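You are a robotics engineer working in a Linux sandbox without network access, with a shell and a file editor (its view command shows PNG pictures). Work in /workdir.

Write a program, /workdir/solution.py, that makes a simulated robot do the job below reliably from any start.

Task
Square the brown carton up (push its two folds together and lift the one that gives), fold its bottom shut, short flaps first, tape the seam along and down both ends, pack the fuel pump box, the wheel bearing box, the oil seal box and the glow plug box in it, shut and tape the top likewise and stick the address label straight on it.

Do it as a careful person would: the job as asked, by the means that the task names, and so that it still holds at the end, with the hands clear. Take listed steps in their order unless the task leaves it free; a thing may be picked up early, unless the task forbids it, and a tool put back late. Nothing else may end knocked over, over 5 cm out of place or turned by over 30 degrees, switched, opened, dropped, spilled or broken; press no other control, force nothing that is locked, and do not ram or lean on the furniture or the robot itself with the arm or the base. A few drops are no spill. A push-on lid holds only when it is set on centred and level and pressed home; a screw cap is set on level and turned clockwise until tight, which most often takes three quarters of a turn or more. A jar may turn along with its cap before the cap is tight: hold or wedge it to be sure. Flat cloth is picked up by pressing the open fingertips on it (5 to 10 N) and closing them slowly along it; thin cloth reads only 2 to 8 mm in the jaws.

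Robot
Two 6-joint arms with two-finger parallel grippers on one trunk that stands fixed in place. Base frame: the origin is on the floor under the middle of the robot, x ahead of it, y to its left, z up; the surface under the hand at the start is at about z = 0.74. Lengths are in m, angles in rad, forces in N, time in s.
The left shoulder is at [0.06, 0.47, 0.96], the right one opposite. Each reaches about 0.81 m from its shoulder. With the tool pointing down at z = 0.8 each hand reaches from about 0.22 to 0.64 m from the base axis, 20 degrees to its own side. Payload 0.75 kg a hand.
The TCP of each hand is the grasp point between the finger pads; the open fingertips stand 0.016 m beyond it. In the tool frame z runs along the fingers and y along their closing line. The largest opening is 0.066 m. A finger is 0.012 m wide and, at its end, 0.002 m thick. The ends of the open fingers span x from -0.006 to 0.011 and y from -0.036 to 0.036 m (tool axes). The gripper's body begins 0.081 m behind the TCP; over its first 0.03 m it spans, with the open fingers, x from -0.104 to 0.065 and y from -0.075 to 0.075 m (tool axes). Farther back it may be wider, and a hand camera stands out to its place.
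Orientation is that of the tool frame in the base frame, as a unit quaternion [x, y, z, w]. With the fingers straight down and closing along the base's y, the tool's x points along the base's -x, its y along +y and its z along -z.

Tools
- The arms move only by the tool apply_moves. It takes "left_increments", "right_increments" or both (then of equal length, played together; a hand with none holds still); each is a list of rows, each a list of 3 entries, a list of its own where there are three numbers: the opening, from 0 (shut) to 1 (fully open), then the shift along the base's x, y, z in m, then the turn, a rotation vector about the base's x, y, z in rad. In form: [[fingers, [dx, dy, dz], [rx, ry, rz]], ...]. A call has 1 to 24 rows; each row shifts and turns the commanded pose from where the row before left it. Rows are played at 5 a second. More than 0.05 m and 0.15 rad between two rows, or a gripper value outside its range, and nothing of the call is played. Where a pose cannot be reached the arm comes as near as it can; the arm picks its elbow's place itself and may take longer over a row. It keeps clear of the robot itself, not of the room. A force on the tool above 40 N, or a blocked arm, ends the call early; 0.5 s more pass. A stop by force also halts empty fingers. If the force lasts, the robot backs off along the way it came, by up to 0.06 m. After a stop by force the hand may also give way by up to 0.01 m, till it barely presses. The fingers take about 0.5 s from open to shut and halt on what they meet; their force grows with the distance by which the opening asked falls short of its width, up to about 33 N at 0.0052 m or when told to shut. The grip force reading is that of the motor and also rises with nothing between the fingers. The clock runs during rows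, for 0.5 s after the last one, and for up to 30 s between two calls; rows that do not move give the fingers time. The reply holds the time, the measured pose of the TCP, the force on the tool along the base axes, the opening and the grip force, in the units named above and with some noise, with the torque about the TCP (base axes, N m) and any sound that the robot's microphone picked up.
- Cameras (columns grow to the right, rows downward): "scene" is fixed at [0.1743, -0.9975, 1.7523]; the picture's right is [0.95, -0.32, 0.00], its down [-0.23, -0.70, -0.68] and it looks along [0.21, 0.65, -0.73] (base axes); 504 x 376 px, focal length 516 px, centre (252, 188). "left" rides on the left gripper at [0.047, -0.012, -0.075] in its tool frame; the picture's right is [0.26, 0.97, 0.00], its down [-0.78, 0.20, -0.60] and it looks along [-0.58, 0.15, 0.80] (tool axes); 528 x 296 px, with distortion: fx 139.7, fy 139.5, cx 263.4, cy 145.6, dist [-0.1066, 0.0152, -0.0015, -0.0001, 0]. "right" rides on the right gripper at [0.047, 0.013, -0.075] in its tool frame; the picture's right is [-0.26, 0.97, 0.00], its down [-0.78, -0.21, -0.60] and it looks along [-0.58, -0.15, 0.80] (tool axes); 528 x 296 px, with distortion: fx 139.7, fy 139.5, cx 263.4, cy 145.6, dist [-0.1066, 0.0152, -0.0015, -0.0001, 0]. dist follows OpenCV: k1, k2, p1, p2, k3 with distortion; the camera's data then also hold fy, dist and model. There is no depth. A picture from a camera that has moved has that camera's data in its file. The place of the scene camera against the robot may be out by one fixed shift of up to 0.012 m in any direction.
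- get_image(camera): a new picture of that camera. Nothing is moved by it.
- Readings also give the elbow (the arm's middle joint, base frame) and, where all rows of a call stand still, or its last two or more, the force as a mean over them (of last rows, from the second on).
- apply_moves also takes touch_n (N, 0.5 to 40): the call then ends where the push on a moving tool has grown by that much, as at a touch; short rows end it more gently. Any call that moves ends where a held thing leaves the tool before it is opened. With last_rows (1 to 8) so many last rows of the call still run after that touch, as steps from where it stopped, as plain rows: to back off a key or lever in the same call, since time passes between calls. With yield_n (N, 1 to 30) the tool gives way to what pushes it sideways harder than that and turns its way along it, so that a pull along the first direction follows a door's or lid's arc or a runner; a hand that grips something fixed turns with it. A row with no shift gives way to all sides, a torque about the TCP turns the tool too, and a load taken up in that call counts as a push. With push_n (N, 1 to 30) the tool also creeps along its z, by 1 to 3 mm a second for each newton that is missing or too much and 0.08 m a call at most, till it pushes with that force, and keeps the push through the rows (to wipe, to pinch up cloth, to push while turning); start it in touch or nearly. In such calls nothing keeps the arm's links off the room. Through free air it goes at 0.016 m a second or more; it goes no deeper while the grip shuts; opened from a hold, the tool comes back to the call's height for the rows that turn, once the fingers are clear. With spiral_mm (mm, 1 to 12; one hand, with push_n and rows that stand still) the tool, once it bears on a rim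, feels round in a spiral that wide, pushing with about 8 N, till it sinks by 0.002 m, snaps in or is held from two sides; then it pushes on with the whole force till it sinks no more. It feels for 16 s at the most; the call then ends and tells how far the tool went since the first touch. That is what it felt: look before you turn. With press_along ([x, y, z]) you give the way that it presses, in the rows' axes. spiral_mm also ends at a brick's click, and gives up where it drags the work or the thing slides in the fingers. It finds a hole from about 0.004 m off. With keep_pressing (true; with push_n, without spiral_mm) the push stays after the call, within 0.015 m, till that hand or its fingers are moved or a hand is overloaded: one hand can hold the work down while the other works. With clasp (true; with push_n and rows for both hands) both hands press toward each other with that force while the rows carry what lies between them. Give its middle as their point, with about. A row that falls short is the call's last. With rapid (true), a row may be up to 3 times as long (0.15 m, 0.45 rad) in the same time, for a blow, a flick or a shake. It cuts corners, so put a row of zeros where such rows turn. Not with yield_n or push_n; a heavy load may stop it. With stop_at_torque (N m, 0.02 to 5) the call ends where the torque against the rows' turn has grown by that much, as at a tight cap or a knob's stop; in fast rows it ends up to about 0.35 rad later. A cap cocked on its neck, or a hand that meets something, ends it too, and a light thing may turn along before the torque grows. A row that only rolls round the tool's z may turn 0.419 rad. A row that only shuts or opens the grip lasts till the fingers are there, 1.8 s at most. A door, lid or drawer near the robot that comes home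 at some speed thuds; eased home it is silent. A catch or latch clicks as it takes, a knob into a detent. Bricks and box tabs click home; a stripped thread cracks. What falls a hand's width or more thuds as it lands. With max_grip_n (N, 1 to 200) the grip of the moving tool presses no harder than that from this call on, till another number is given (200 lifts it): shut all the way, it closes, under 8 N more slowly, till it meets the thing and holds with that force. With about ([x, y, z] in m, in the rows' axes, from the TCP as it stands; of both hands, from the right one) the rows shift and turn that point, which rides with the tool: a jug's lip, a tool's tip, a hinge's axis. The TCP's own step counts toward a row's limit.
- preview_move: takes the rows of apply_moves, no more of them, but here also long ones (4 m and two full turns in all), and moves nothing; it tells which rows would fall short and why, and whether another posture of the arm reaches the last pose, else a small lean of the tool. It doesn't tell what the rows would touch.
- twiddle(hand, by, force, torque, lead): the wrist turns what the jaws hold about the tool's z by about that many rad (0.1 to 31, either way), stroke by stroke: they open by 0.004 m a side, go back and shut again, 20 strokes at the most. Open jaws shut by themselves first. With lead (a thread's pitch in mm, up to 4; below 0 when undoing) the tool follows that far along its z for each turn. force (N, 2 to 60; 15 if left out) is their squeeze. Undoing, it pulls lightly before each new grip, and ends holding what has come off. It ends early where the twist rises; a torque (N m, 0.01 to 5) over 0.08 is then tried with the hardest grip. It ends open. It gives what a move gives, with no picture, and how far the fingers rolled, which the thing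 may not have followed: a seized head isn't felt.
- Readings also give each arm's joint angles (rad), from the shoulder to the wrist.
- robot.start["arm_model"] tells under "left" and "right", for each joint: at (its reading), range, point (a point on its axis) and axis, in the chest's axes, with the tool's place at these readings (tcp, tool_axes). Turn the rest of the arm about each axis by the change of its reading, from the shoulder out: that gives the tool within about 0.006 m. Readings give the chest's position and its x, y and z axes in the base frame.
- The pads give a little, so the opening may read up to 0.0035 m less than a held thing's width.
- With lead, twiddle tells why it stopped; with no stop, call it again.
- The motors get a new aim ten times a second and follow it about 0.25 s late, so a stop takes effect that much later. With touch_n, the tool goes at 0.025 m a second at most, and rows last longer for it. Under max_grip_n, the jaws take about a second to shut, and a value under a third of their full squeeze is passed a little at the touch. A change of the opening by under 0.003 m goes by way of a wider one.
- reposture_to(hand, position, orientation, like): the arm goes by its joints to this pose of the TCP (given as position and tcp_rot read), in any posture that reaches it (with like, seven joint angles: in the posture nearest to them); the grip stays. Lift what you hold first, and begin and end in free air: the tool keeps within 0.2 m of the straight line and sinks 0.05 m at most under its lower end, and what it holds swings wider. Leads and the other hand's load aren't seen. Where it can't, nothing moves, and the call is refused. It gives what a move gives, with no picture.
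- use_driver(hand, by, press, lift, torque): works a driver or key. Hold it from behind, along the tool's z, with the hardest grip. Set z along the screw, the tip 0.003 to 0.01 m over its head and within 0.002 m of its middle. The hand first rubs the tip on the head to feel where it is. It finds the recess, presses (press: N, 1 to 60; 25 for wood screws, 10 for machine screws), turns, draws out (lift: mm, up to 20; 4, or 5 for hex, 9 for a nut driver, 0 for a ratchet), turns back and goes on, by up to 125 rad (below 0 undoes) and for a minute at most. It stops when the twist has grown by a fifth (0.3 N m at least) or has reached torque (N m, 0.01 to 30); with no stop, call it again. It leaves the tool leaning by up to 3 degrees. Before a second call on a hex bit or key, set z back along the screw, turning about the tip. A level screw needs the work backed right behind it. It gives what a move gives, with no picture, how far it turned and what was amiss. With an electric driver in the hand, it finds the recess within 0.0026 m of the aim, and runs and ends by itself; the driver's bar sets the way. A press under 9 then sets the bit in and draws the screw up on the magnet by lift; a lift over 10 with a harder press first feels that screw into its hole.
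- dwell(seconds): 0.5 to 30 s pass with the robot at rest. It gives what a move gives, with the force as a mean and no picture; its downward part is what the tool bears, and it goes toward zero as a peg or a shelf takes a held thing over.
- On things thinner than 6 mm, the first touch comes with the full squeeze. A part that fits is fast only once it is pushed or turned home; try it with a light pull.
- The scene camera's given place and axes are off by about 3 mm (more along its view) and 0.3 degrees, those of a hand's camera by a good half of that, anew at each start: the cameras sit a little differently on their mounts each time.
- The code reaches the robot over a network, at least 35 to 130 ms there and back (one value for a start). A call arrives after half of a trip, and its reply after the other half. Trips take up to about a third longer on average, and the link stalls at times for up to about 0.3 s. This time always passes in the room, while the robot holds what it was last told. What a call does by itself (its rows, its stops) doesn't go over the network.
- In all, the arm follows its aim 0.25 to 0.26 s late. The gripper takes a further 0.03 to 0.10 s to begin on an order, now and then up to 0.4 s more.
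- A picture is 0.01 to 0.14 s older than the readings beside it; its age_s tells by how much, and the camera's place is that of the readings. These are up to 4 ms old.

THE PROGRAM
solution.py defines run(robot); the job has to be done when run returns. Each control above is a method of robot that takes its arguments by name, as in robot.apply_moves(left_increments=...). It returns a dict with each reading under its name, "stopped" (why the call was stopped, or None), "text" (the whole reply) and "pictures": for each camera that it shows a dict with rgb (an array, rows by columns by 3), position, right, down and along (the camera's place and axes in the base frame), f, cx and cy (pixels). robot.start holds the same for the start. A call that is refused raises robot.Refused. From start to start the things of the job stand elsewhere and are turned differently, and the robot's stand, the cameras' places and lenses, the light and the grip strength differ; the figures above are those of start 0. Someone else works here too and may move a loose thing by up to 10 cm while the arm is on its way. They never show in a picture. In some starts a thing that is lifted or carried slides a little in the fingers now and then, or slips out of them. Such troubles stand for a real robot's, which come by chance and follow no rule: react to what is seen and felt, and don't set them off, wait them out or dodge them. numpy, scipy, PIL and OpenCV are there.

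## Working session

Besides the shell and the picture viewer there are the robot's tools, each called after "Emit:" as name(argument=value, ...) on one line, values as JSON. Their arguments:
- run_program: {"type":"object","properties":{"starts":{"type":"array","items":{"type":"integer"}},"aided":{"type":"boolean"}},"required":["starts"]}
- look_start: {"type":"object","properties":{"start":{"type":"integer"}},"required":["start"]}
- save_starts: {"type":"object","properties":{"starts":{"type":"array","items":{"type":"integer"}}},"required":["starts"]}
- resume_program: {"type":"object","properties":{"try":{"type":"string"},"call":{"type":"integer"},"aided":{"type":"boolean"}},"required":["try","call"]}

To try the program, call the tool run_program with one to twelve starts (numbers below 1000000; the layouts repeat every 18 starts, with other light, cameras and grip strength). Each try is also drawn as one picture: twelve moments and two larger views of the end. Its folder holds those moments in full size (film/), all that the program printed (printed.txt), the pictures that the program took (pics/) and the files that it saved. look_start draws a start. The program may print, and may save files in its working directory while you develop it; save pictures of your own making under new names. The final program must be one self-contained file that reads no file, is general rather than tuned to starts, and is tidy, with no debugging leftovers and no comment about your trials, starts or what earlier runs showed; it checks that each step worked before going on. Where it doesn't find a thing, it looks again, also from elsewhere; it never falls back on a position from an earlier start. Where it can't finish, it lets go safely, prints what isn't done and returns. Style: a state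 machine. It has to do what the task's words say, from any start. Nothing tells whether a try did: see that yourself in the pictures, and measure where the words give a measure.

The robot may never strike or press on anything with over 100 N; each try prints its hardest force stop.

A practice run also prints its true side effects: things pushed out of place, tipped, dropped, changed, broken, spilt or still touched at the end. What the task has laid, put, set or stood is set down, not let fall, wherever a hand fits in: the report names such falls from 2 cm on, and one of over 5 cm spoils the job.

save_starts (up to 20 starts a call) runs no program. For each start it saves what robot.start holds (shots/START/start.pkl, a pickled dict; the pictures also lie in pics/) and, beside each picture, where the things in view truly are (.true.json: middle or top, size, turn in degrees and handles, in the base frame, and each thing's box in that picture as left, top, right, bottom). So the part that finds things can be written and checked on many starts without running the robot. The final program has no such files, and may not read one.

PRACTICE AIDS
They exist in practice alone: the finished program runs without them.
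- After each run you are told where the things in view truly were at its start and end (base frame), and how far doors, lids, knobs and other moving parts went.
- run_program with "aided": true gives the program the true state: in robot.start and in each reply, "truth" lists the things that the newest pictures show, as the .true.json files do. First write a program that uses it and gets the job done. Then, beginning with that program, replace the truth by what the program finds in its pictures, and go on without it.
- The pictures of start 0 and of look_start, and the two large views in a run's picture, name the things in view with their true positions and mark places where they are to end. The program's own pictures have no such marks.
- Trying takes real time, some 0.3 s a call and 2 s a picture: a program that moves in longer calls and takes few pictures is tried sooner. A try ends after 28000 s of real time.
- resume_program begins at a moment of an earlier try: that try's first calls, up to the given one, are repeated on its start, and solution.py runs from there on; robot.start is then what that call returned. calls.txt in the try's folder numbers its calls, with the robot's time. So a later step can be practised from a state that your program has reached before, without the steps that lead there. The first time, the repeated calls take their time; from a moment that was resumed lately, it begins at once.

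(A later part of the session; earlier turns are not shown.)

View /workdir/runs/105_start103/film.png

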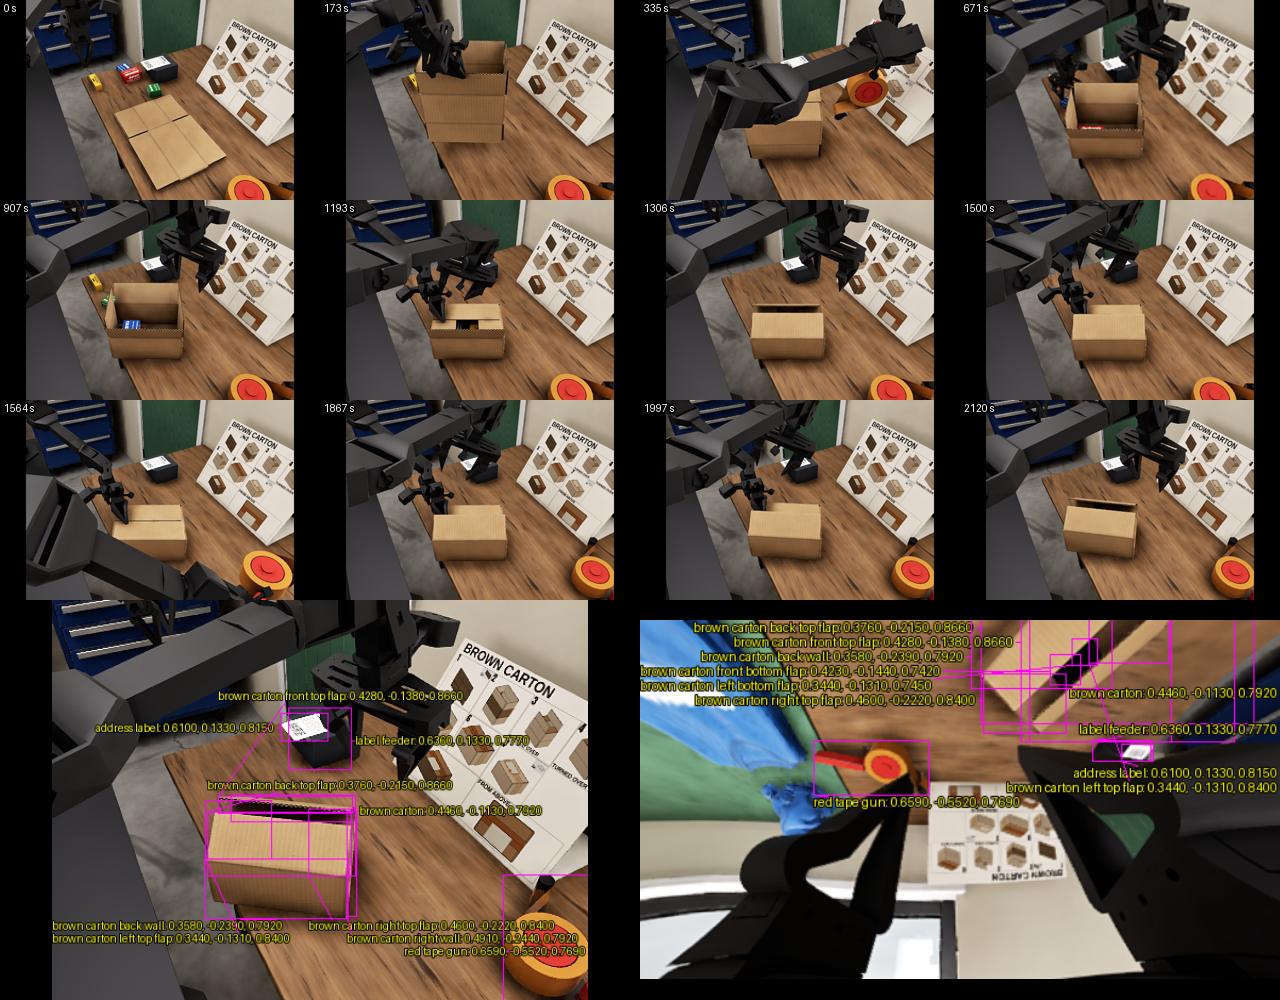

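View /workdir/runs/105_start104/film.png

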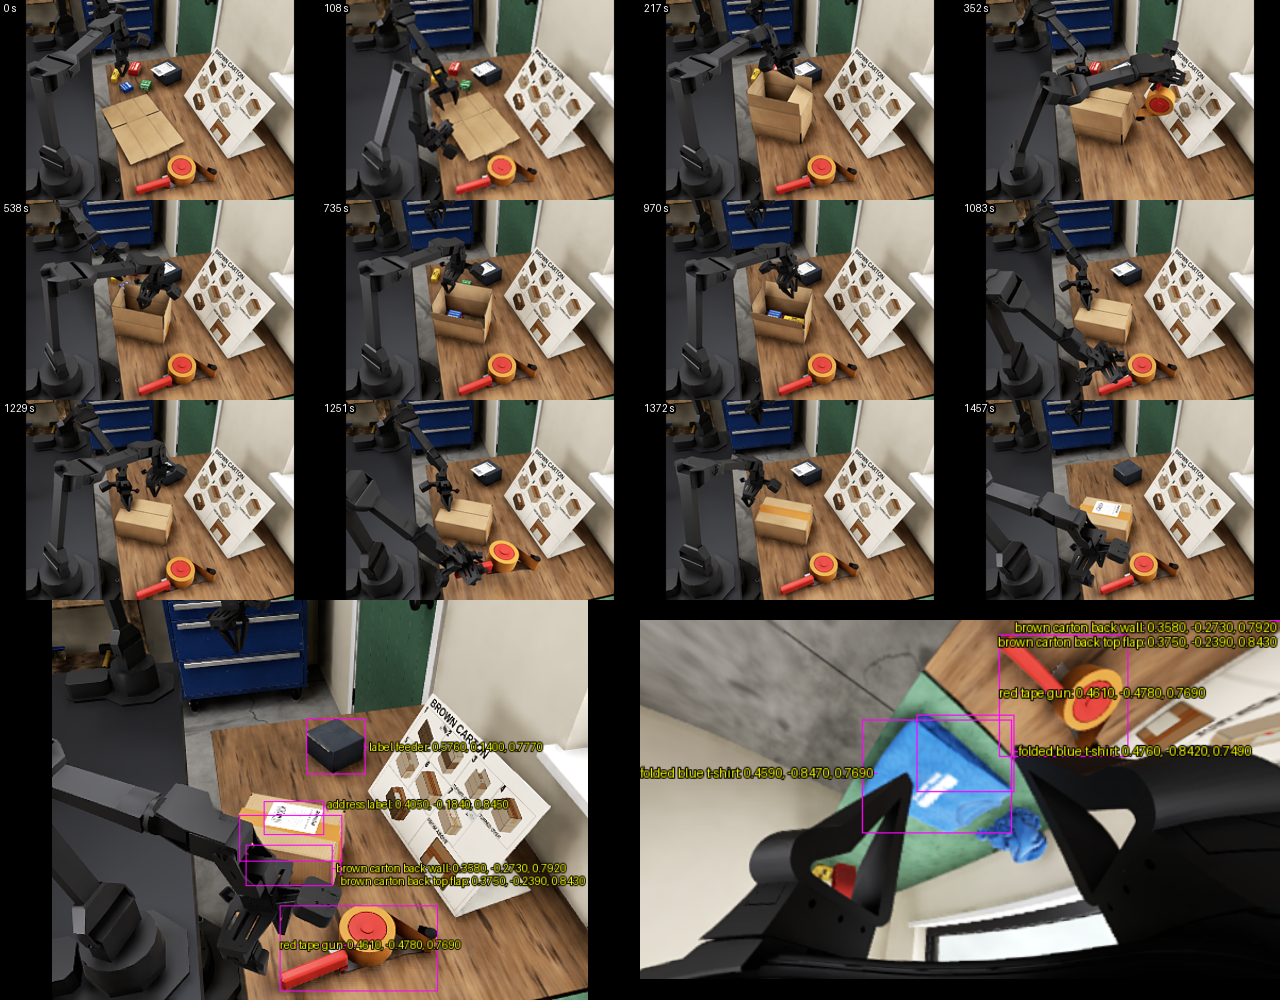

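```bash
cd /workdir; ls runs/105_start103 runs/105_start103/film | head -30; grep -vE "apply_moves$|get_image$|reposture_to$|dwell$" runs/105_start103/calls.txt | head -12 | cut -c1-150
```

```text
runs/105_start103:
calls.txt
film
film.png
pics
printed.txt
solution.py

runs/105_start103/film:
00_0s.png
01_173s.png
02_335s.png
03_671s.png
04_907s.png
05_1193s.png
06_1306s.png
07_1500s.png
08_1564s.png
09_1867s.png
10_1997s.png
11_2120s.png
```

```bash
cd /workdir && cmp solution.py keep/sol_105.py && echo same && wc -l src/*.py && cat src/67_recover.py
```

```text
same
   125 src/10_geometry.py
    82 src/20_kinematics.py
   250 src/30_vision.py
   454 src/40_things.py
   369 src/50_motion.py
   186 src/60_job.py
   157 src/61_square.py
   107 src/62_fold.py
   173 src/63_tape.py
    97 src/64_turn.py
   188 src/65_pack.py
    99 src/66_label.py
   190 src/67_recover.py
  2477 total
    # -------- when a step fails

    def recover(self):
        """Frees the hands, finds out where things are now and names the step to go on with."""
        right = self.right
        if self.failed == "lift" and right.width > 0.0006:
            self.lower(right)
        for arm in self.rig.arms:
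            arm.back_off()
        if len(right.cargo) and self.gun in self.in_hand and not self.gun.side:
            self.park(self.left)
            return "put_gun_back"
        if len(right.cargo) and self.carton and self.carton.hanging:
            if self.failed == "square_up":
                right.travel(SHOWN)
            return self.failed
        if len(self.left.cargo) and self.failed == "lay_label" and self.visits["lay_label"] % 2:
            return "lay_label"
        for arm in self.rig.arms:
            if len(arm.cargo):
                self.lower(arm)
            self.park(arm)
        if self.failed == "survey":
            return "survey"
        if not self.carton or self.carton.hanging and self.failed != "stand_up":
            self.carton = None
            self.search(self.flat)
            return "lay_out"
        shots = list(self.roam())
        self.find_carton(shots)
        for box in self.boxes:
            if box in self.in_hand:
                self.find_fallen(box, shots)
            elif box not in self.packed:
                locate(box, shots, self.standing(box))
        return self.find_gun(shots) if self.failed in SEALING else RESUME.get(self.failed, self.failed)

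    def find_gun(self, shots):
        """Names the step that brings the gun nearer to its place, or else the one with which the sealing goes on."""
        gun, home = self.gun, self.gun_home()
        self.in_hand.discard(gun)
        gun.found = locate_fallen(gun, shots, self.standing(gun), [(place(self.carton.frame()) + Z * TOP, 0.12)])
        shift, swing = difference(home, gun.frame())
        if not gun.found or norm(shift) > 0.025 or norm(swing) > rad(15):
            step = {0: "fetch_gun", 180: "turn_gun"}.get(gun.side, "tip_gun")
            if gun.found and self.visits[step] < 4:
                self.borrowed = home
                return step
            if self.seams < 2 and (gun.side or not gun.found):
                raise Trouble("the tape gun does not lie ready")
            print("Not done: put the tape gun back")
        return "check_tape" if self.seams > self.upright else "fold_long"

    def fetch_gun(self):
        return "put_gun_back" if self.lift_gun() else "fetch_gun"

    def find_carton(self, shots):
        carton = self.carton
        if carton.hanging:
            frame, carton.hanging = carton.frame(), False
            carton.put(pose(place(frame) * FLAT + Z * (BENCH + HINGES[LEFT] + FLAP), yawed(azimuth(frame[:3, 0]))))
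        base, before, trials = carton.base, carton.x.copy(), []
        guesses = [carton.flaps[UPPER].copy()]
        if self.failed in SEALING and self.seams <= self.upright:
            guesses += [np.minimum(guesses[0], SPRUNG), SPRUNG]
        for guess in guesses:
            carton.base, carton.x = base, before.copy()
            carton.flaps[UPPER] = guess
            self.follow(shots, shift=0.025, turn=10, corner=2, flaps=15)
            self.follow(shots, corner=1.5, flaps=6)
            log('   carton',guess,'%.2f'%carton.quality,cstr(carton)) #DEV
            trials.append((carton.quality, carton.base, carton.x.copy()))
        _, carton.base, carton.x = max(trials, key=first)

    def tip_gun(self):
        """Rolls a gun that has landed on its edge over to a side where there is room, to its proper one if it can."""
        gun, arm = self.gun, self.right

        def rolling(sense, tilt, roll):
            start = pose(apply(gun.frame(), Gun.HANDLE) + Z * 0.005, leaning(gun.x[2], tilt, roll))
            end = raised(turned(start, spin(heading(gun.x[2]) * rad(-55 * sense)), place(start)), 0.021)
            return [raised(start, 0.12), start, raised(start, 0.015), end, end @ pose(Z * -0.06)]

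        def ease(how):
            return min(arm.posture_for(rolling(*how), 1)[1], 1.15)

        proper, room = np.sign(gun.side), self.room(gun)
        for gap, sense in product((0.02, -0.01), (proper, -proper)):
            bed = apply(gun.footing(), level(patch(0.2, 0.1, (0.07, 0.065 * sense), 8), 0.03))
            how = max(product([sense], (10, 20, 30, 0), (0, 180)), key=ease)
            if room(bed).min() > gap and bed[:, 0].min() > self.edge + gap and ease(how) > 1:
                break
        else:
            raise Trouble("no room to lay the tape gun on its side")
        arm.grip = 0.85
        arm.travel(*rolling(*how), wrist=1)
        if not self.still_there(gun, "right", "scene"):
            return "tip_gun"
        arm.straddle(rolling(*how)[1], 0.04, "the tape gun's handle")
        self.grasp_gun()
        arm.move(*rolling(*how)[2:4], speed=0.05)
        gunpose('rolled') #DEV
        arm.release(1.0)
        arm.move(rolling(*how)[4], speed=0.04)
        gunpose('free') #DEV
        return "recover"

    def turn_gun(self):
        """Lifts an upturned gun by its tail, loosely so that it swivels, and lays it down the other way round."""
        gun, arm, tail, length = self.gun, self.right, Gun.HANDLE - X * 0.04, 0.28

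        def arc(frame, roll, *leans):
            """The hand's frames while the gun rests on its nose: for each, the gun's and the hand's tilt."""
            course = unit(frame[:3, 0] * FLAT)
            return [pose(apply(frame, tail) + (course * (1 - np.sin(rad(lean))) + Z * np.cos(rad(lean))) * length,
                         leaning(azimuth(course), tilt, roll)) for lean, tilt in leans]

        def lifting(roll, tilt):
            way = arc(gun.frame(), roll, *product((90, 70, 50, 35), [tilt]))
            return [raised(way[0], 0.1), *way, raised(way[-1], 0.1)]

        def laying(roll, tilt):
            way = arc(self.gun_home(), 180 - roll, (15, 50), (30, 50), (45, 45), (60, 40), (75, 35), (89, 30))
            return [raised(arc(self.gun_home(), 180 - roll, (35, tilt))[0], 0.1), raised(way[0], 0.03), *way]

        def ease(how):
            return min(1.15, *(arm.posture_for(way, 1)[1] for way in (lifting(*how), laying(*how))))

        how, arm.grip = max(product((0, 180), (15, 0)), key=ease), 0.75
        arm.travel(*lifting(*how), wrist=1)
        if not self.still_there(gun, "right", "scene"):
            return "turn_gun"
        arm.straddle(lifting(*how)[1], 0.04, "the tape gun's handle")
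        self.grasp_gun()
        try:
            arm.squeeze(8)
            arm.loads["gun"] = (-Z * 2.5, np.zeros(3))
            arm.move(*lifting(*how)[2:], speed=0.06)
            arm.take([place(arm.frame) - Z * 0.12, place(arm.frame) - Z * 0.22], 0.07)
            gunpose('hung') #DEV
            arm.travel(*laying(*how))
            gunpose('there') #DEV
            arm.move(*laying(*how)[1:3], speed=0.05)
            gunpose('nose') #DEV
            arm.move(*laying(*how)[3:], speed=0.05)
            gunpose('laid') #DEV
        finally:
            arm.squeeze(200)
        arm.release(0.75)
        return "recover"

    def lower(self, arm):
        """Sets down what a hand holds on whatever is under it, and lets go."""
        with suppress(Trouble):
            arm.feel(-Z, 0.35, force=4, step=0.005)
        arm.release(min(arm.width / OPENING + 0.3, 1.0))
        arm.back_off()

    def give_up(self):
        for arm in self.rig.arms:
            with suppress(Trouble):
                arm.back_off()
                if len(arm.cargo):
                    self.lower(arm)
                self.park(arm)
        steps = {"square the carton up": self.carton and not self.carton.hanging,
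                 "fold and tape its bottom": self.seams > 0,
                 **{f"pack the {box.name}": box in self.packed for box in self.boxes},
                 "fold and tape its top": self.seams > 1, "stick the label straight on it": False}
        print("Not done:", ", ".join(step for step, done in steps.items() if not done))
        return "done"

    def advance(self, state):
        """Runs one state and names the next."""
        self.visits[state] += 1
        if self.visits[state] > VISITS.get(state, 6):
            return "give_up"
        try:
            return getattr(self, state)()
        except Trouble as trouble:
            print(f"{state}: {trouble}")
            log('TROUBLE',state,trouble); show('',*self.rig.arms); truth('trouble','scene','left','right') #DEV
            self.failed = self.failed if state in ("recover", "fetch_gun", "tip_gun", "turn_gun") else state
            return "recover"


def run(robot):
    job, state = Job(robot), "survey"
    while state != "done":
        state = job.advance(state)
```

```bash
cd /workdir && cat src/63_tape.py && cat dev/h6.py
```

```text
    # -------- taping

    def take_gun(self):
        return "tape" if self.lift_gun() else "take_gun"

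    def lift_gun(self):
        """Tells whether the gun was still where it had been seen."""
        gun, arm = self.gun, self.right

        def grip(turn, slant):
            return gun.frame() @ pose(HeldGun.GRIP, leaning(turn, slant, 180))

        def ease(how):
            grips = [grip(*how), self.gun_home() @ inv(gun.frame()) @ grip(*how)]
            return min(1.18, *(arm.posture_for([raised(frame, 0.12), frame], 1)[1] for frame in grips))

        how = max(product((0, 5, -5, 10, -10), (42, 36, 30, 24)), key=ease)
        arm.grip = 0.75
        arm.travel(raised(grip(*how), 0.1), grip(*how), wrist=1)
        if not self.still_there(gun, "right", "scene"):
            return False
        arm.move(raised(grip(*how), 0.04))
        arm.settle()
        if not self.still_there(gun, "right", "scene"):
            return False
        self.borrowed = self.gun_home()
        self.gun_place = self.borrowed @ inv(gun.frame()) @ grip(*how)
        arm.move(grip(*how), speed=0.05)
        arm.settle()
        self.grasp_gun()
        self.held_gun = HeldGun(arm, how[1])
        arm.loads["gun"] = (-Z * 4.1, apply(self.held_gun.hold(), (0.02, 0, 0.029)))
        arm.shift(Z * 0.12, speed=0.06)
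        self.follow_gun(vec(0.004, 0.001, 0.004, 3, 12, 3))
        return True

    def grasp_gun(self):
        self.right.fingers(0.0)
        if not 0.017 < self.right.width < 0.035:
            raise Trouble("the right hand missed the tape gun's handle")
        self.in_hand.add(self.gun)

    def gun_home(self):
        """Where the gun is to be put back: where it was taken from, even if it has been dropped since."""
        return self.gun.footing() if self.borrowed is None else self.borrowed

    def follow_gun(self, spread):
        gun, arm = self.held_gun, self.right
        if not 0.017 < arm.width < 0.026:
            raise Trouble("the tape gun has slipped out of the hand")
        gun.believe(spread)
        fit([gun], self.look("right", "left", "scene"), [gun], (16, 8), self.standing())
        spots = [gun.HANDLE - X * 0.04, gun.HANDLE, gun.ROLLER - X * 0.015, *circle(gun.ROLL, 0.028, 5)[:, 0]]
        arm.take(apply(gun.frame(), spots), 0.032)

    def roller_at(self, along, height, lean):
        """The right hand's frame for the roller's axis over the seam; lean: that of the handle toward NEAR."""
        course, across, _ = axes(self.carton.frame()).T
        nose = -Z * np.cos(rad(lean)) - course * np.sin(rad(lean))
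        axis = place(self.carton.frame()) + course * along + Z * (TOP + height)
        gun = pose(axis, np.column_stack([nose, np.cross(across, nose), across])) @ pose(-Gun.ROLLER)
        return gun @ inv(self.held_gun.hold())

    def tape(self):
        """One strip: up the FAR wall, along the seam and down the NEAR wall."""
        carton, left, right, roller = self.carton, self.left, self.right, self.roller_at
        course, across, _ = axes(carton.frame()).T
        wall, down, holding = LENGTH / 2 + CARD + ROLLER, -0.06, "press" in left.loads

        def along():
            return apply(inv(carton.frame()) @ self.held_gun.frame(), Gun.ROLLER)[0]

        def twist():
            return abs(right.torque @ across - free)

        def bear(direction):
            """Leans on a wall till the twist in the wrist shows that the roller presses hard enough."""
            for _ in range(9):
                if twist() > 0.83:
                    return
                right.shift(direction * 0.004)
            raise Trouble("the roller does not bear on the carton's wall")

        if not holding:
            self.brace(0.062, -0.03)
        right.travel(roller(-wall - 0.04, -0.04, -8), roller(-wall, ROLLER, -8), roller(0, ROLLER, 15),
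                     roller(wall, ROLLER, 56), roller(wall, down, 56), roller(wall + 0.02, 0.06, 36))
        self.follow_gun(vec(0.002, 0.001, 0.002, 2, 4, 3))
        right.move(roller(-wall - 0.02, down, -8))
        right.settle()
        free, point = right.torque @ across, apply(self.held_gun.hold(), Gun.ROLLER)
        right.move(roller(-wall, down, -8), speed=0.04)
        right.press(course * 5.5, point)
        bear(course)
        gunlog(self,'on wall') #DEV
        right.shift(Z * (-down - 0.012), speed=0.04)
        over = along() + 2 * ROLLER
        for _ in range(30):
            right.shift(Z * 0.002 if twist() > 0.72 else course * 0.005)
            if along() > over:
                break
        right.press(-Z * 11, aim=roller(along() + 0.005, ROLLER, -8))
        gunlog(self,'on top') #DEV
        right.move(roller(-0.04, ROLLER, 8), roller(0.015, ROLLER, 18), speed=0.05)
        gunlog(self,'half') #DEV
        if holding:
            self.brace(0.062, -0.03)
        right.move(roller(wall - ROLLER - 0.008, ROLLER, 24), speed=0.05)
        gunlog(self,'end') #DEV
        right.press(-Z * 7)
        right.move(roller(wall, ROLLER, 34), roller(wall + 0.012, 0.004, 56), speed=0.06)
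        gunlog(self,'past') #DEV
        right.press(-course * 5.5, aim=roller(wall, -0.01, 56))
        bear(-course)
        gunlog(self,'near wall') #DEV
        right.shift(Z * (down + 0.01), speed=0.04)
        gunlog(self,'down') #DEV
        right.move(shifted(turned(right.aim, spin(across * rad(-22)), apply(right.aim, point)), course * -0.006))
        gunlog(self,'cut') #DEV
        right.let_up(course * 0.03)
        right.move(roller(wall + 0.02, 0.06, 36), speed=0.06)
        left.let_up(Z * 0.03 - across * 0.03)
        self.seams = 1 + self.upright
        self.park(left)
        return "put_gun_back"

    def put_gun_back(self):
        arm, grip = self.right, self.gun_place
        arm.travel(raised(grip, 0.1), grip)
        arm.move(raised(grip, 0.03))
        arm.settle()
        arm.move(raised(grip, 0.008), speed=0.05)
        arm.loads.clear()
        arm.move(grip, speed=0.03)
        arm.release(0.75)
        arm.shift(Z * 0.1)
        self.in_hand.remove(self.gun)
        self.gun.put(self.borrowed)
        self.gun.floor = BENCH
        self.find_again(self.gun, "right", "scene")
        return "check_tape" if self.seams > self.upright else "recover"

    def check_tape(self):
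        """Looks at both ends and the seam: tape is more colourful than the card beside it."""
        carton, arm, shots = self.carton, self.right, []
        arm.grip = 1.0
        for wall, inward, toward in ((FAR, -0.075, 180), (NEAR, -0.045, 180)):
            toward += azimuth(carton.walls()[2][wall])
            arm.travel(*arm.choose([[pose(carton.near(wall, inward + back, 0.05), leaning(toward, tilt))]
                                    for back, tilt in product((0, 0.015), (0, -10))]))
            shots += self.look("right")
        carton.flaps[UPPER] = 90
        self.follow(shots + self.look("scene"), shift=0.01, turn=3, corner=1.5)
        end, frame = LENGTH / 2 + CARD, carton.frame()
        run = np.arange(-end - 0.048, end + 0.048, 0.005)
        below = np.maximum(np.abs(run) - end, 0)
        outward = np.where(below[:, None] > 0, np.outer(np.sign(run), frame[:3, 0]), Z)
        taped = np.zeros(len(run), bool)
        for shot in shots:
            lines = apply(frame, [np.column_stack([run.clip(-end, end), run * 0 + y, TOP - below])
                                  for y in (-0.012, 0.012, -0.04, 0.04)])
            colour, seen = shot.look_at(shot.hsv[..., 1].copy(), lines)
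            seen &= ((place(shot.frame()) - lines) * outward).sum(2) > 0.02
            card = np.where(seen[2:], colour[2:], 1).min(0)
            taped |= (seen[:2] & (colour[:2] > card + 0.12)).any(0)
        log('   tape', ''.join('#' if t else '.' for t in taped)) #DEV
        parts = [taped[run < -end], taped[below == 0], taped[run > end]]
        if min(part.mean() for part in parts) < 0.8:
            self.seams = int(self.upright)
            return "take_gun" if parts[1].mean() > 0.3 else "fold_long"
        self.borrowed = None
        return "take_label" if self.upright else "turn_over"

"""fuzz: the gun lands on any side along its way; which recovery steps can be planned"""
exec(open('/workdir/dev/dry4.py').read())
gunpose=lambda *a:None; Job.grasp_gun=lambda s:s.in_hand.add(s.gun); Job.follow_gun=lambda *a:None; Arm.squeeze=lambda *a:None
rng=np.random.default_rng(int(sys.argv[1])); res=Counter()
for n in range(int(sys.argv[2])):
    k=rng.choice([0,1,3,7,9,12,16,17]); j=load(k,'pack'); g=j.gun; j.borrowed=g.footing(); x0=g.x.copy(); room=j.room(g); j.park(j.left)
    side=int(rng.choice([0,90,-90,180])); g.lay(side); far=rng.random()<0.4
    while True:
        t=rng.random()*far; g.x=np.r_[x0[:2]*(1-t)+t*vec(0.58,-0.33)+rng.normal(size=2)*0.035,x0[2]+rng.normal()*(70 if far else 20)]
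        pts=apply(g.footing(),level(patch(0.3,0.06,count=8),0.03))
        if pts[:,0].min()>j.edge-0.02 and room(pts).min()>0.003: break
    step={0:'fetch_gun',180:'turn_gun'}.get(side,'tip_gun'); tag=f'{k} {step} {side} {mm(g.x[:2])}{g.x[2]:.0f}'
    try: nx=getattr(j,step)(); nx=='put_gun_back' and j.put_gun_back(); r='ok'
    except Trouble as e: r='FAIL '+str(e)[:40]
    res[step,far,r[:4]]+=1
    if r!='ok': print(tag,r,flush=True)
for k in sorted(res): print(k,res[k])
```

```bash
cd /workdir && cat src/50_motion.py
```

```text
# ---------------------------------------------------------------- moving

STIFFNESS = vec(115, 240, 240, 75, 150, 30)          # N m / rad
FRICTION = rad(vec(0.27, 0.62, 0.45, 0.22, 0.25, 0.25))
UNBORNE = (4.9, 4.0, 3.0)                            # weight that sags elbow, wrist and tool
STAND = (pose((-0.11, 0, 0.6)), vec(0.56, 1.4, 0.47))


class Arm:
    """One arm, in true coordinates: its readings corrected by the calibration."""

    def __init__(self, rig, side):
        self.rig, self.side = rig, side
        self.offsets = Unknown(np.zeros(6), rad(vec(1.2, 0.6, 0.6, 2.5, 1.8, 1.8)))
        self.trend, self.trim, self.friction = np.zeros(6), np.zeros(6), FRICTION
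        self.grip = 1.0
        self.short = False                           # a move has fallen short, so the command is not known
        self.cargo = np.zeros((0, 4))                # balls that cover what is held, tool axes
        self.loads = {}                              # name: (force on the hand, point in tool axes)

    def read(self, reply):
        self.read_q = np.delete(reply[self.side + "_joint angles"], 2)
        self.width = reply[self.side + "_gripper_width"]
        self.force, self.torque = (np.array(reply[self.side + name]) for name in ("_contact_force", "_torque"))

    def rest(self):
        """Takes the place where the arm is as its aim."""
        self.aim_q, self.command = self.q, forward(self.side, self.read_q)
        self.loads.pop("press", None)

    @property
    def q(self):
        return self.read_q + self.offsets.x

    @property
    def frame(self):
        return forward(self.side, self.q)

    @property
    def aim(self):
        return forward(self.side, self.aim_q)

    def lag(self, direction):
        """How far the hand stays behind its aim."""
        return (place(self.aim) - place(self.frame)) @ direction

    def astray(self):
        shift, swing = difference(self.frame, self.aim)
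        return norm(shift) > 0.025 or norm(swing) > 0.12

    def take(self, points, radius):
        """Notes that the hand now carries something that balls round these points cover."""
        self.cargo = np.column_stack([apply(inv(self.frame), points), np.full(len(points), radius)])

    def release(self, opening):
        self.cargo, self.loads = self.cargo[:0], {}
        self.fingers(opening)

    def balls(self, q, width=None):
        held = np.column_stack([apply(forward(self.side, q), self.cargo[:, :3]), self.cargo[:, 3]])
        return np.vstack([body(self.side, q, self.width if width is None else width), held])

    def order(self, q):
        """The command under which the soft joints come to rest at these angles."""
        self.trend = np.clip(self.trend + (q - self.aim_q) / rad(0.25), -1, 1)
        self.aim_q = q
        tool, points, lines = chain(self.side, q)
        forces = [(-Z * weight, point, joints)
                  for weight, point, joints in zip(UNBORNE, (points[2], points[3], place(tool)), (2, 3, 6))]
        forces += [(force, apply(tool, point), 6) for force, point in self.loads.values()]
        torque = sum((lines * np.cross(point - points, force)).sum(1) * (np.arange(6) < joints)
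                     for force, point, joints in forces)
        return forward(self.side, q - self.offsets.x - torque / STIFFNESS + self.friction * self.trend + self.trim)

    def move(self, *frames, speed=0.1):
        self.rig.move({self: frames}, speed)

    def shift(self, shift, speed=0.1):
        self.move(shifted(self.aim, shift), speed=speed)

    def fingers(self, opening):
        self.grip = opening
        self.rig.play({self: [self.aim_q] * 2})

    def squeeze(self, force):
        """Limits the grip's force from now on."""
        self.rig.call([self], self.rig.robot.apply_moves, max_grip_n=force,
                      **{self.side + "_increments": [[self.grip, [0, 0, 0], [0, 0, 0]]] * 3})

    def settle(self, along=None, tolerance=0.0012):
        """Trims the command till the arm is where it is meant to be, or so along one free direction."""
        force = self.force
        for _ in range(4):
            shift, swing = difference(self.frame, self.aim)
            if along is not None:
                shift, swing = along * (shift @ along), np.zeros(3)
            if norm(shift) < tolerance and norm(swing) < 0.015 or norm(self.force - force) > 15 or self.short:
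                return
            _, points, lines = chain(self.side, self.q)
            rates = np.vstack([np.cross(lines, place(self.frame) - points).T, lines.T * 0.1])
            error = np.linalg.solve(rates.T @ rates + 1e-4 * np.eye(6), rates.T @ np.r_[shift, swing * 0.1])
            error = np.clip(0.85 * error, -0.02, 0.02)
            self.trend = np.where(error * self.trend < -rad(0.12), -self.trend * 0.6, self.trend)
            friction = np.clip(self.friction + 0.4 * error * self.trend, 0.5 * FRICTION, 1.6 * FRICTION)
            self.trim += error - (friction - self.friction) * self.trend
            self.friction = friction
            self.rig.play({self: [self.aim_q]})

    def feel(self, direction, limit, force=4.0, step=0.003):
        """Steps on till something pushes back; tells whether it did."""
        self.shift(direction * step)
        free, lag = min(-self.force @ direction, 3.0), self.lag(direction)
        for _ in range(int(limit / step)):
            if -self.force @ direction > free + force or self.lag(direction) > lag + 0.012:
                return True
            self.shift(direction * step)
        return False

    def touch(self, direction, limit, what, force=4.0):
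        if not self.feel(direction, limit, force):
            raise Trouble(f"the {self.side} hand did not meet {what}")

    def straddle(self, frame, height, what):
        """Lowers the open fingers round something; if one lands on its top, tries a little to either side."""
        for aside in (0, 0.003, -0.003):
            self.move(raised(frame, height) @ pose(Y * aside))
            self.settle()
            self.move(frame @ pose(Y * aside), speed=0.05)
            log('   straddle',what,aside,'%.1f'%(self.lag(-Z)*1000)) #DEV
            if self.lag(-Z) < 0.008 or self.short:
                self.settle()
                return
        raise Trouble(f"the {self.side} hand does not get round {what}")

    def press(self, force, point=None, aim=None):
        """From now on the hand pushes with this force where it is aimed, with its fingertips or another point."""
        self.rig.send({self: self.pressing(force, point, aim)})

    def pressing(self, force, point=None, aim=None):
        """The commands that build up a push."""
        before, tips = self.loads.get("press", (np.zeros(3), Z * FINGERTIP))
        goal = self.aim_q if aim is None else posture_near(self.side, aim, self.aim_q)
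        frames = []
        for push, q in list(zip(np.linspace(before, -force, 4), np.linspace(self.aim_q, goal, 4)))[1:]:
            self.loads["press"] = (push, tips if point is None else point)
            frames.append(self.order(q))
        return frames

    def let_up(self, shift):
        """Ends a push and moves away."""
        if "press" in self.loads:
            self.press(np.zeros(3))
            del self.loads["press"]
        self.shift(shift)

    def check_down(self, what):
        """Checks that a push has brought the hand as low as it was aimed."""
        log('   down?',self.side,what,mm(place(self.frame)-place(self.aim))) #DEV
        if self.lag(-Z) > 0.014:
            raise Trouble(f"{what} does not go down")

    def back_off(self):
        """Draws the hand back from wherever a step has left it. It keeps hold only of what it carries."""
        self.loads.pop("press", None)
        self.trim, self.short = np.zeros(6), False
        self.rig.play({self: [self.q]})
        if not len(self.cargo) or self.width < 0.0006:
            self.release(min(self.width / OPENING + 0.25, 1.0))
        back = Z * 0.03 if len(self.cargo) else -self.aim[:3, 2] * 0.03 + Z * 0.01
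        for shift in (back, back, Z * 0.04):
            with suppress(Trouble):
                self.shift(shift, speed=0.06)
        self.reposture(self.aim_q)

    def posture_for(self, frames, wrist=0):
        """The best posture in which to begin straight moves through the frames, and its merit.

        wrist: the side to which the wrist has to bend, if that matters; a load keeps it on its side."""
        wrist = wrist or self.aim_q[4] * len(self.cargo)

        def merit(q):
            flip = q[4] * self.aim_q[4] < 0
            room = leeway_along(self.side, q, frames[1:]) if q[4] * wrist >= 0 else -1
            return room if room < 0.03 else 1 + min(room, 0.3) - 0.01 * np.abs(q - self.aim_q).sum() - 0.05 * flip

        return max(((q, merit(q)) for q in postures(self.side, frames[0])), key=lambda c: c[1], default=(None, -1))

    def gap_to_stand(self, frame):
        """As the robot reckons it, from its own readings."""
        balls = body(self.side, posture_near(self.side, frame, self.aim_q) - self.offsets.x, self.grip * OPENING)
        return (distance_to([STAND])(balls[:, :3]) - balls[:, 3]).min()

    def choose(self, plans):
        """Of several lists of frames, the one that the arm reaches best with room round its hand."""
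        gaps = self.surroundings()

        def merit(frames):
            q, merit = self.posture_for(frames)
            if merit < 1:
                return merit - 9
            gap = min(gaps(posture_near(self.side, frame, q))[0][:BULK].min() for frame in frames)
            return merit + 20 * min(gap, 0.02)

        return max(plans, key=merit)

    def ease(self, thing, width):
        """A function that rates, up to 1, how well the hand can come down to a frame at a thing.

        slack: how far what is round the hand's body may give way."""
        gaps = self.surroundings(thing)

        def rating(frame, slack=0.0):
            found = [postures(self.side, step)[:1] for step in (frame, raised(frame, 0.07))]
            free = min(leeway(q[0]) if q and q[0][4] > 0 else 0.0 for q in found) / 0.3
            if free < 0.2:
                return 0.0
            gap = gaps(found[0][0], width)[0]
            return min(free, (gap[:BULK].min() + slack) / 0.025, gap[BULK:].min() / 0.008, 1.0)

        return rating

    def travel(self, *frames, wrist=0):
        """Goes round all obstacles to the first frame, ready to pass through the others."""
        goal, merit = self.posture_for(frames, wrist)
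        if merit < 0.03:
            raise Trouble(f"the {self.side} arm does not reach {place(frames[0]).round(2)}")
        self.trim, self.friction = np.zeros(6), FRICTION
        if self.short:
            self.reposture(self.aim_q)
        pace = 0.6 if len(self.cargo) else 1.0
        for q in self.route(self.aim_q, goal):
            shift = norm(place(forward(self.side, q)) - place(self.aim))
            count = int(max(shift / 0.035, np.abs(q - self.aim_q).max() / 0.11) / pace) + 2
            line = np.linspace(self.aim_q, q, count)
            while len(line) > 1:
                bent = np.abs(line[:, 4]) > 0.13                 # a straight wrist is passed by the joints
                if bent[0] and bent[1]:
                    count = np.cumprod(bent).sum()
                    self.rig.play({self: line[1:count]})
                else:
                    count = min(np.cumprod(~bent[1:]).sum() + 2, 10, len(line))
                    self.reposture(line[count - 1])
                line = line[count - 1:]

    def reposture(self, q):
        self.command, self.short = self.order(q), False
        self.rig.call([self], self.rig.robot.reposture_to, hand=self.side, position=place(self.command).tolist(),
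                      orientation=Rotation.from_matrix(axes(self.command)).as_quat().tolist(),
                      like=np.insert(q - self.offsets.x, 2, 0).tolist())

    def surroundings(self, *ignored):
        """A function that gives, for a posture, the gap round each ball of the arm."""
        distance = distance_to([STAND] + self.rig.obstacles(*ignored))
        other = self.rig.left if self is self.rig.right else self.rig.right
        theirs = other.balls(other.q)

        def gaps(q, width=None):
            places, radii = np.hsplit(self.balls(q, width), [3])
            arm = (norm(places[:, None] - theirs[:, :3], axis=2) - theirs[:, 3]).min(1) - 0.01
            return np.min([distance(places), arm, places[:, 2] - BENCH], 0) - radii[:, 0], places

        return gaps

    def route(self, start, goal, margin=0.035):
        """Postures between which straight moves of the joints keep clear of everything."""
        gaps = self.surroundings()
        ends = [gaps(start), gaps(goal)]

        def clear(q):
            gap, places = gaps(q)
            needed = np.min([np.minimum(g.min() + 0.2 * norm(places - p, axis=1), g + 0.02) for g, p in ends], 0)
            return (gap > np.minimum(needed, margin) - 0.004).all()

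        def joined(a, b):
            line = np.linspace(a, b, int((np.abs(b - a) * vec(50, 50, 40, 15, 20, 12)).max()) + 3)
            return all(clear(q) for q in line[np.argsort(np.arange(len(line)) % 6, kind="stable")])

        def length(*path):
            return norm(np.diff(path, axis=0) * vec(3, 3, 2, 1, 1, 0.6), axis=1).sum()

        if joined(start, goal):
            return [goal]
        random, pools = np.random.default_rng(0), ([start], [goal])
        for spread in (0.15, 0.25, 0.35, 0.5, 0.7, 0.9):
            for pool, a, b in zip(pools, (start, goal), (goal, start)):
                for _ in range(40):
                    q = a + (b - a) * random.random() ** 2 * 0.7
                    q += (random.normal(size=6) * vec(0.7, 0.7, 0.7, 1, 1, 1) - vec(0, 0.6, 0.3, 0, 0, 0)) * spread
                    if leeway(q) > 0.13 and q[4] * a[4] > 0 and joined(a, q):
                        pool.append(q)
            pairs = sorted(((a, b) for a in pools[0] for b in pools[1]), key=lambda p: length(start, *p, goal))
            for a, b in pairs[:100] + pairs[100::len(pairs) // 150 + 1]:
                if joined(a, b):
                    return [q for q in (a, b) if q is not start and q is not goal] + [goal]
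        if margin > 0.02:
            return self.route(start, goal, margin - 0.01)
        raise Trouble(f"no free way for the {self.side} arm")


class Rig:
    """The robot: two arms and three cameras."""

    def __init__(self, robot, obstacles):
        self.robot, self.obstacles = robot, obstacles
        self.left, self.right = self.arms = Arm(self, "left"), Arm(self, "right")
        self.mounts = {"scene": Unknown(np.zeros(6), vec(0.007, 0.007, 0.008, 0.005, 0.005, 0.005)),
                       "left": Unknown(np.zeros(6), vec(0.0012, 0.0012, 0.002, 0.003, 0.003, 0.003)),
                       "right": Unknown(np.zeros(6), vec(0.0012, 0.0012, 0.002, 0.003, 0.003, 0.003))}
        self.gains = {camera: np.ones(3) for camera in self.mounts}
        self.sounds = [] #DEV
        self.read(robot.start)
        for arm in self.arms:
            arm.rest()

    def read(self, reply):
        for arm in self.arms:
            arm.read(reply)
        self.sounds += re.findall(r"\w+", " ".join(re.findall(r"heard: (.*)", reply["text"]))) #DEV

    def shot(self, camera, picture=None):
        picture = picture or self.robot.get_image(camera=camera)["pictures"][camera]
        balls = np.vstack([body(arm.side, arm.q, arm.width) for arm in self.arms])
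        return Shot(picture, self.mounts[camera], self.gains[camera], balls, getattr(self, camera, None))

    def move(self, paths, speed=0.1):
        """Straight moves through frames; the hands pass their frames in step."""
        joints = {arm: [arm.aim_q] for arm in paths}
        for frames in zip(*paths.values()):
            lasts = [forward(arm.side, joints[arm][-1]) for arm in paths]
            count = max(len(between(a, b, speed / 5, min(speed, 0.12))) for a, b in zip(lasts, frames))
            for arm, last, frame in zip(paths, lasts, frames):
                shift, swing = difference(last, frame)
                for share in np.arange(1, count + 1) / count:
                    step = pose(place(last) + shift * share, spin(swing * share) @ axes(last))
                    q = posture_near(arm.side, step, joints[arm][-1])
                    if q is None or (q < LIMITS[0]).any() or (q > LIMITS[1]).any():
                        raise Trouble(f"the {arm.side} arm does not reach {place(step).round(2)}")
                    joints[arm].append(q)
        self.play({arm: line[1:] for arm, line in joints.items()})

    def play(self, joints):
        self.send({arm: [arm.order(q) for q in line] for arm, line in joints.items()})

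    def send(self, commands):
        rows = {arm.side + "_increments": [] for arm in commands}
        for frames in zip(*commands.values()):
            steps = [difference(arm.command, frame) for arm, frame in zip(commands, frames)]
            count = int(max(max(norm(shift) / 0.049, norm(swing) / 0.148) for shift, swing in steps)) + 1
            for arm, frame, (shift, swing), line in zip(commands, frames, steps, rows.values()):
                line += [[float(arm.grip), (shift / count).tolist(), (swing / count).tolist()]] * count
                arm.command = frame
        for start in range(0, len(line), 24):
            self.call(commands, self.robot.apply_moves, **{name: line[start:start + 24] for name, line in rows.items()})

    def call(self, arms, control, **arguments):
        """Gives the robot an order that moves some arms, and checks that it was carried out in full."""
        try:
            reply = control(**arguments)
            self.read(reply)
            for arm in arms:
                arm.short |= f"{arm.side} hand out of reach" in reply["text"]
            fault = reply["stopped"] or any(arm.short and arm.astray() for arm in arms) and "out of reach"
        except self.robot.Refused as refusal:
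            fault = f"refused: {refusal}"
        if fault:
            for arm in arms:
                arm.rest()
            raise Trouble(f"a move was cut short ({fault})")
```

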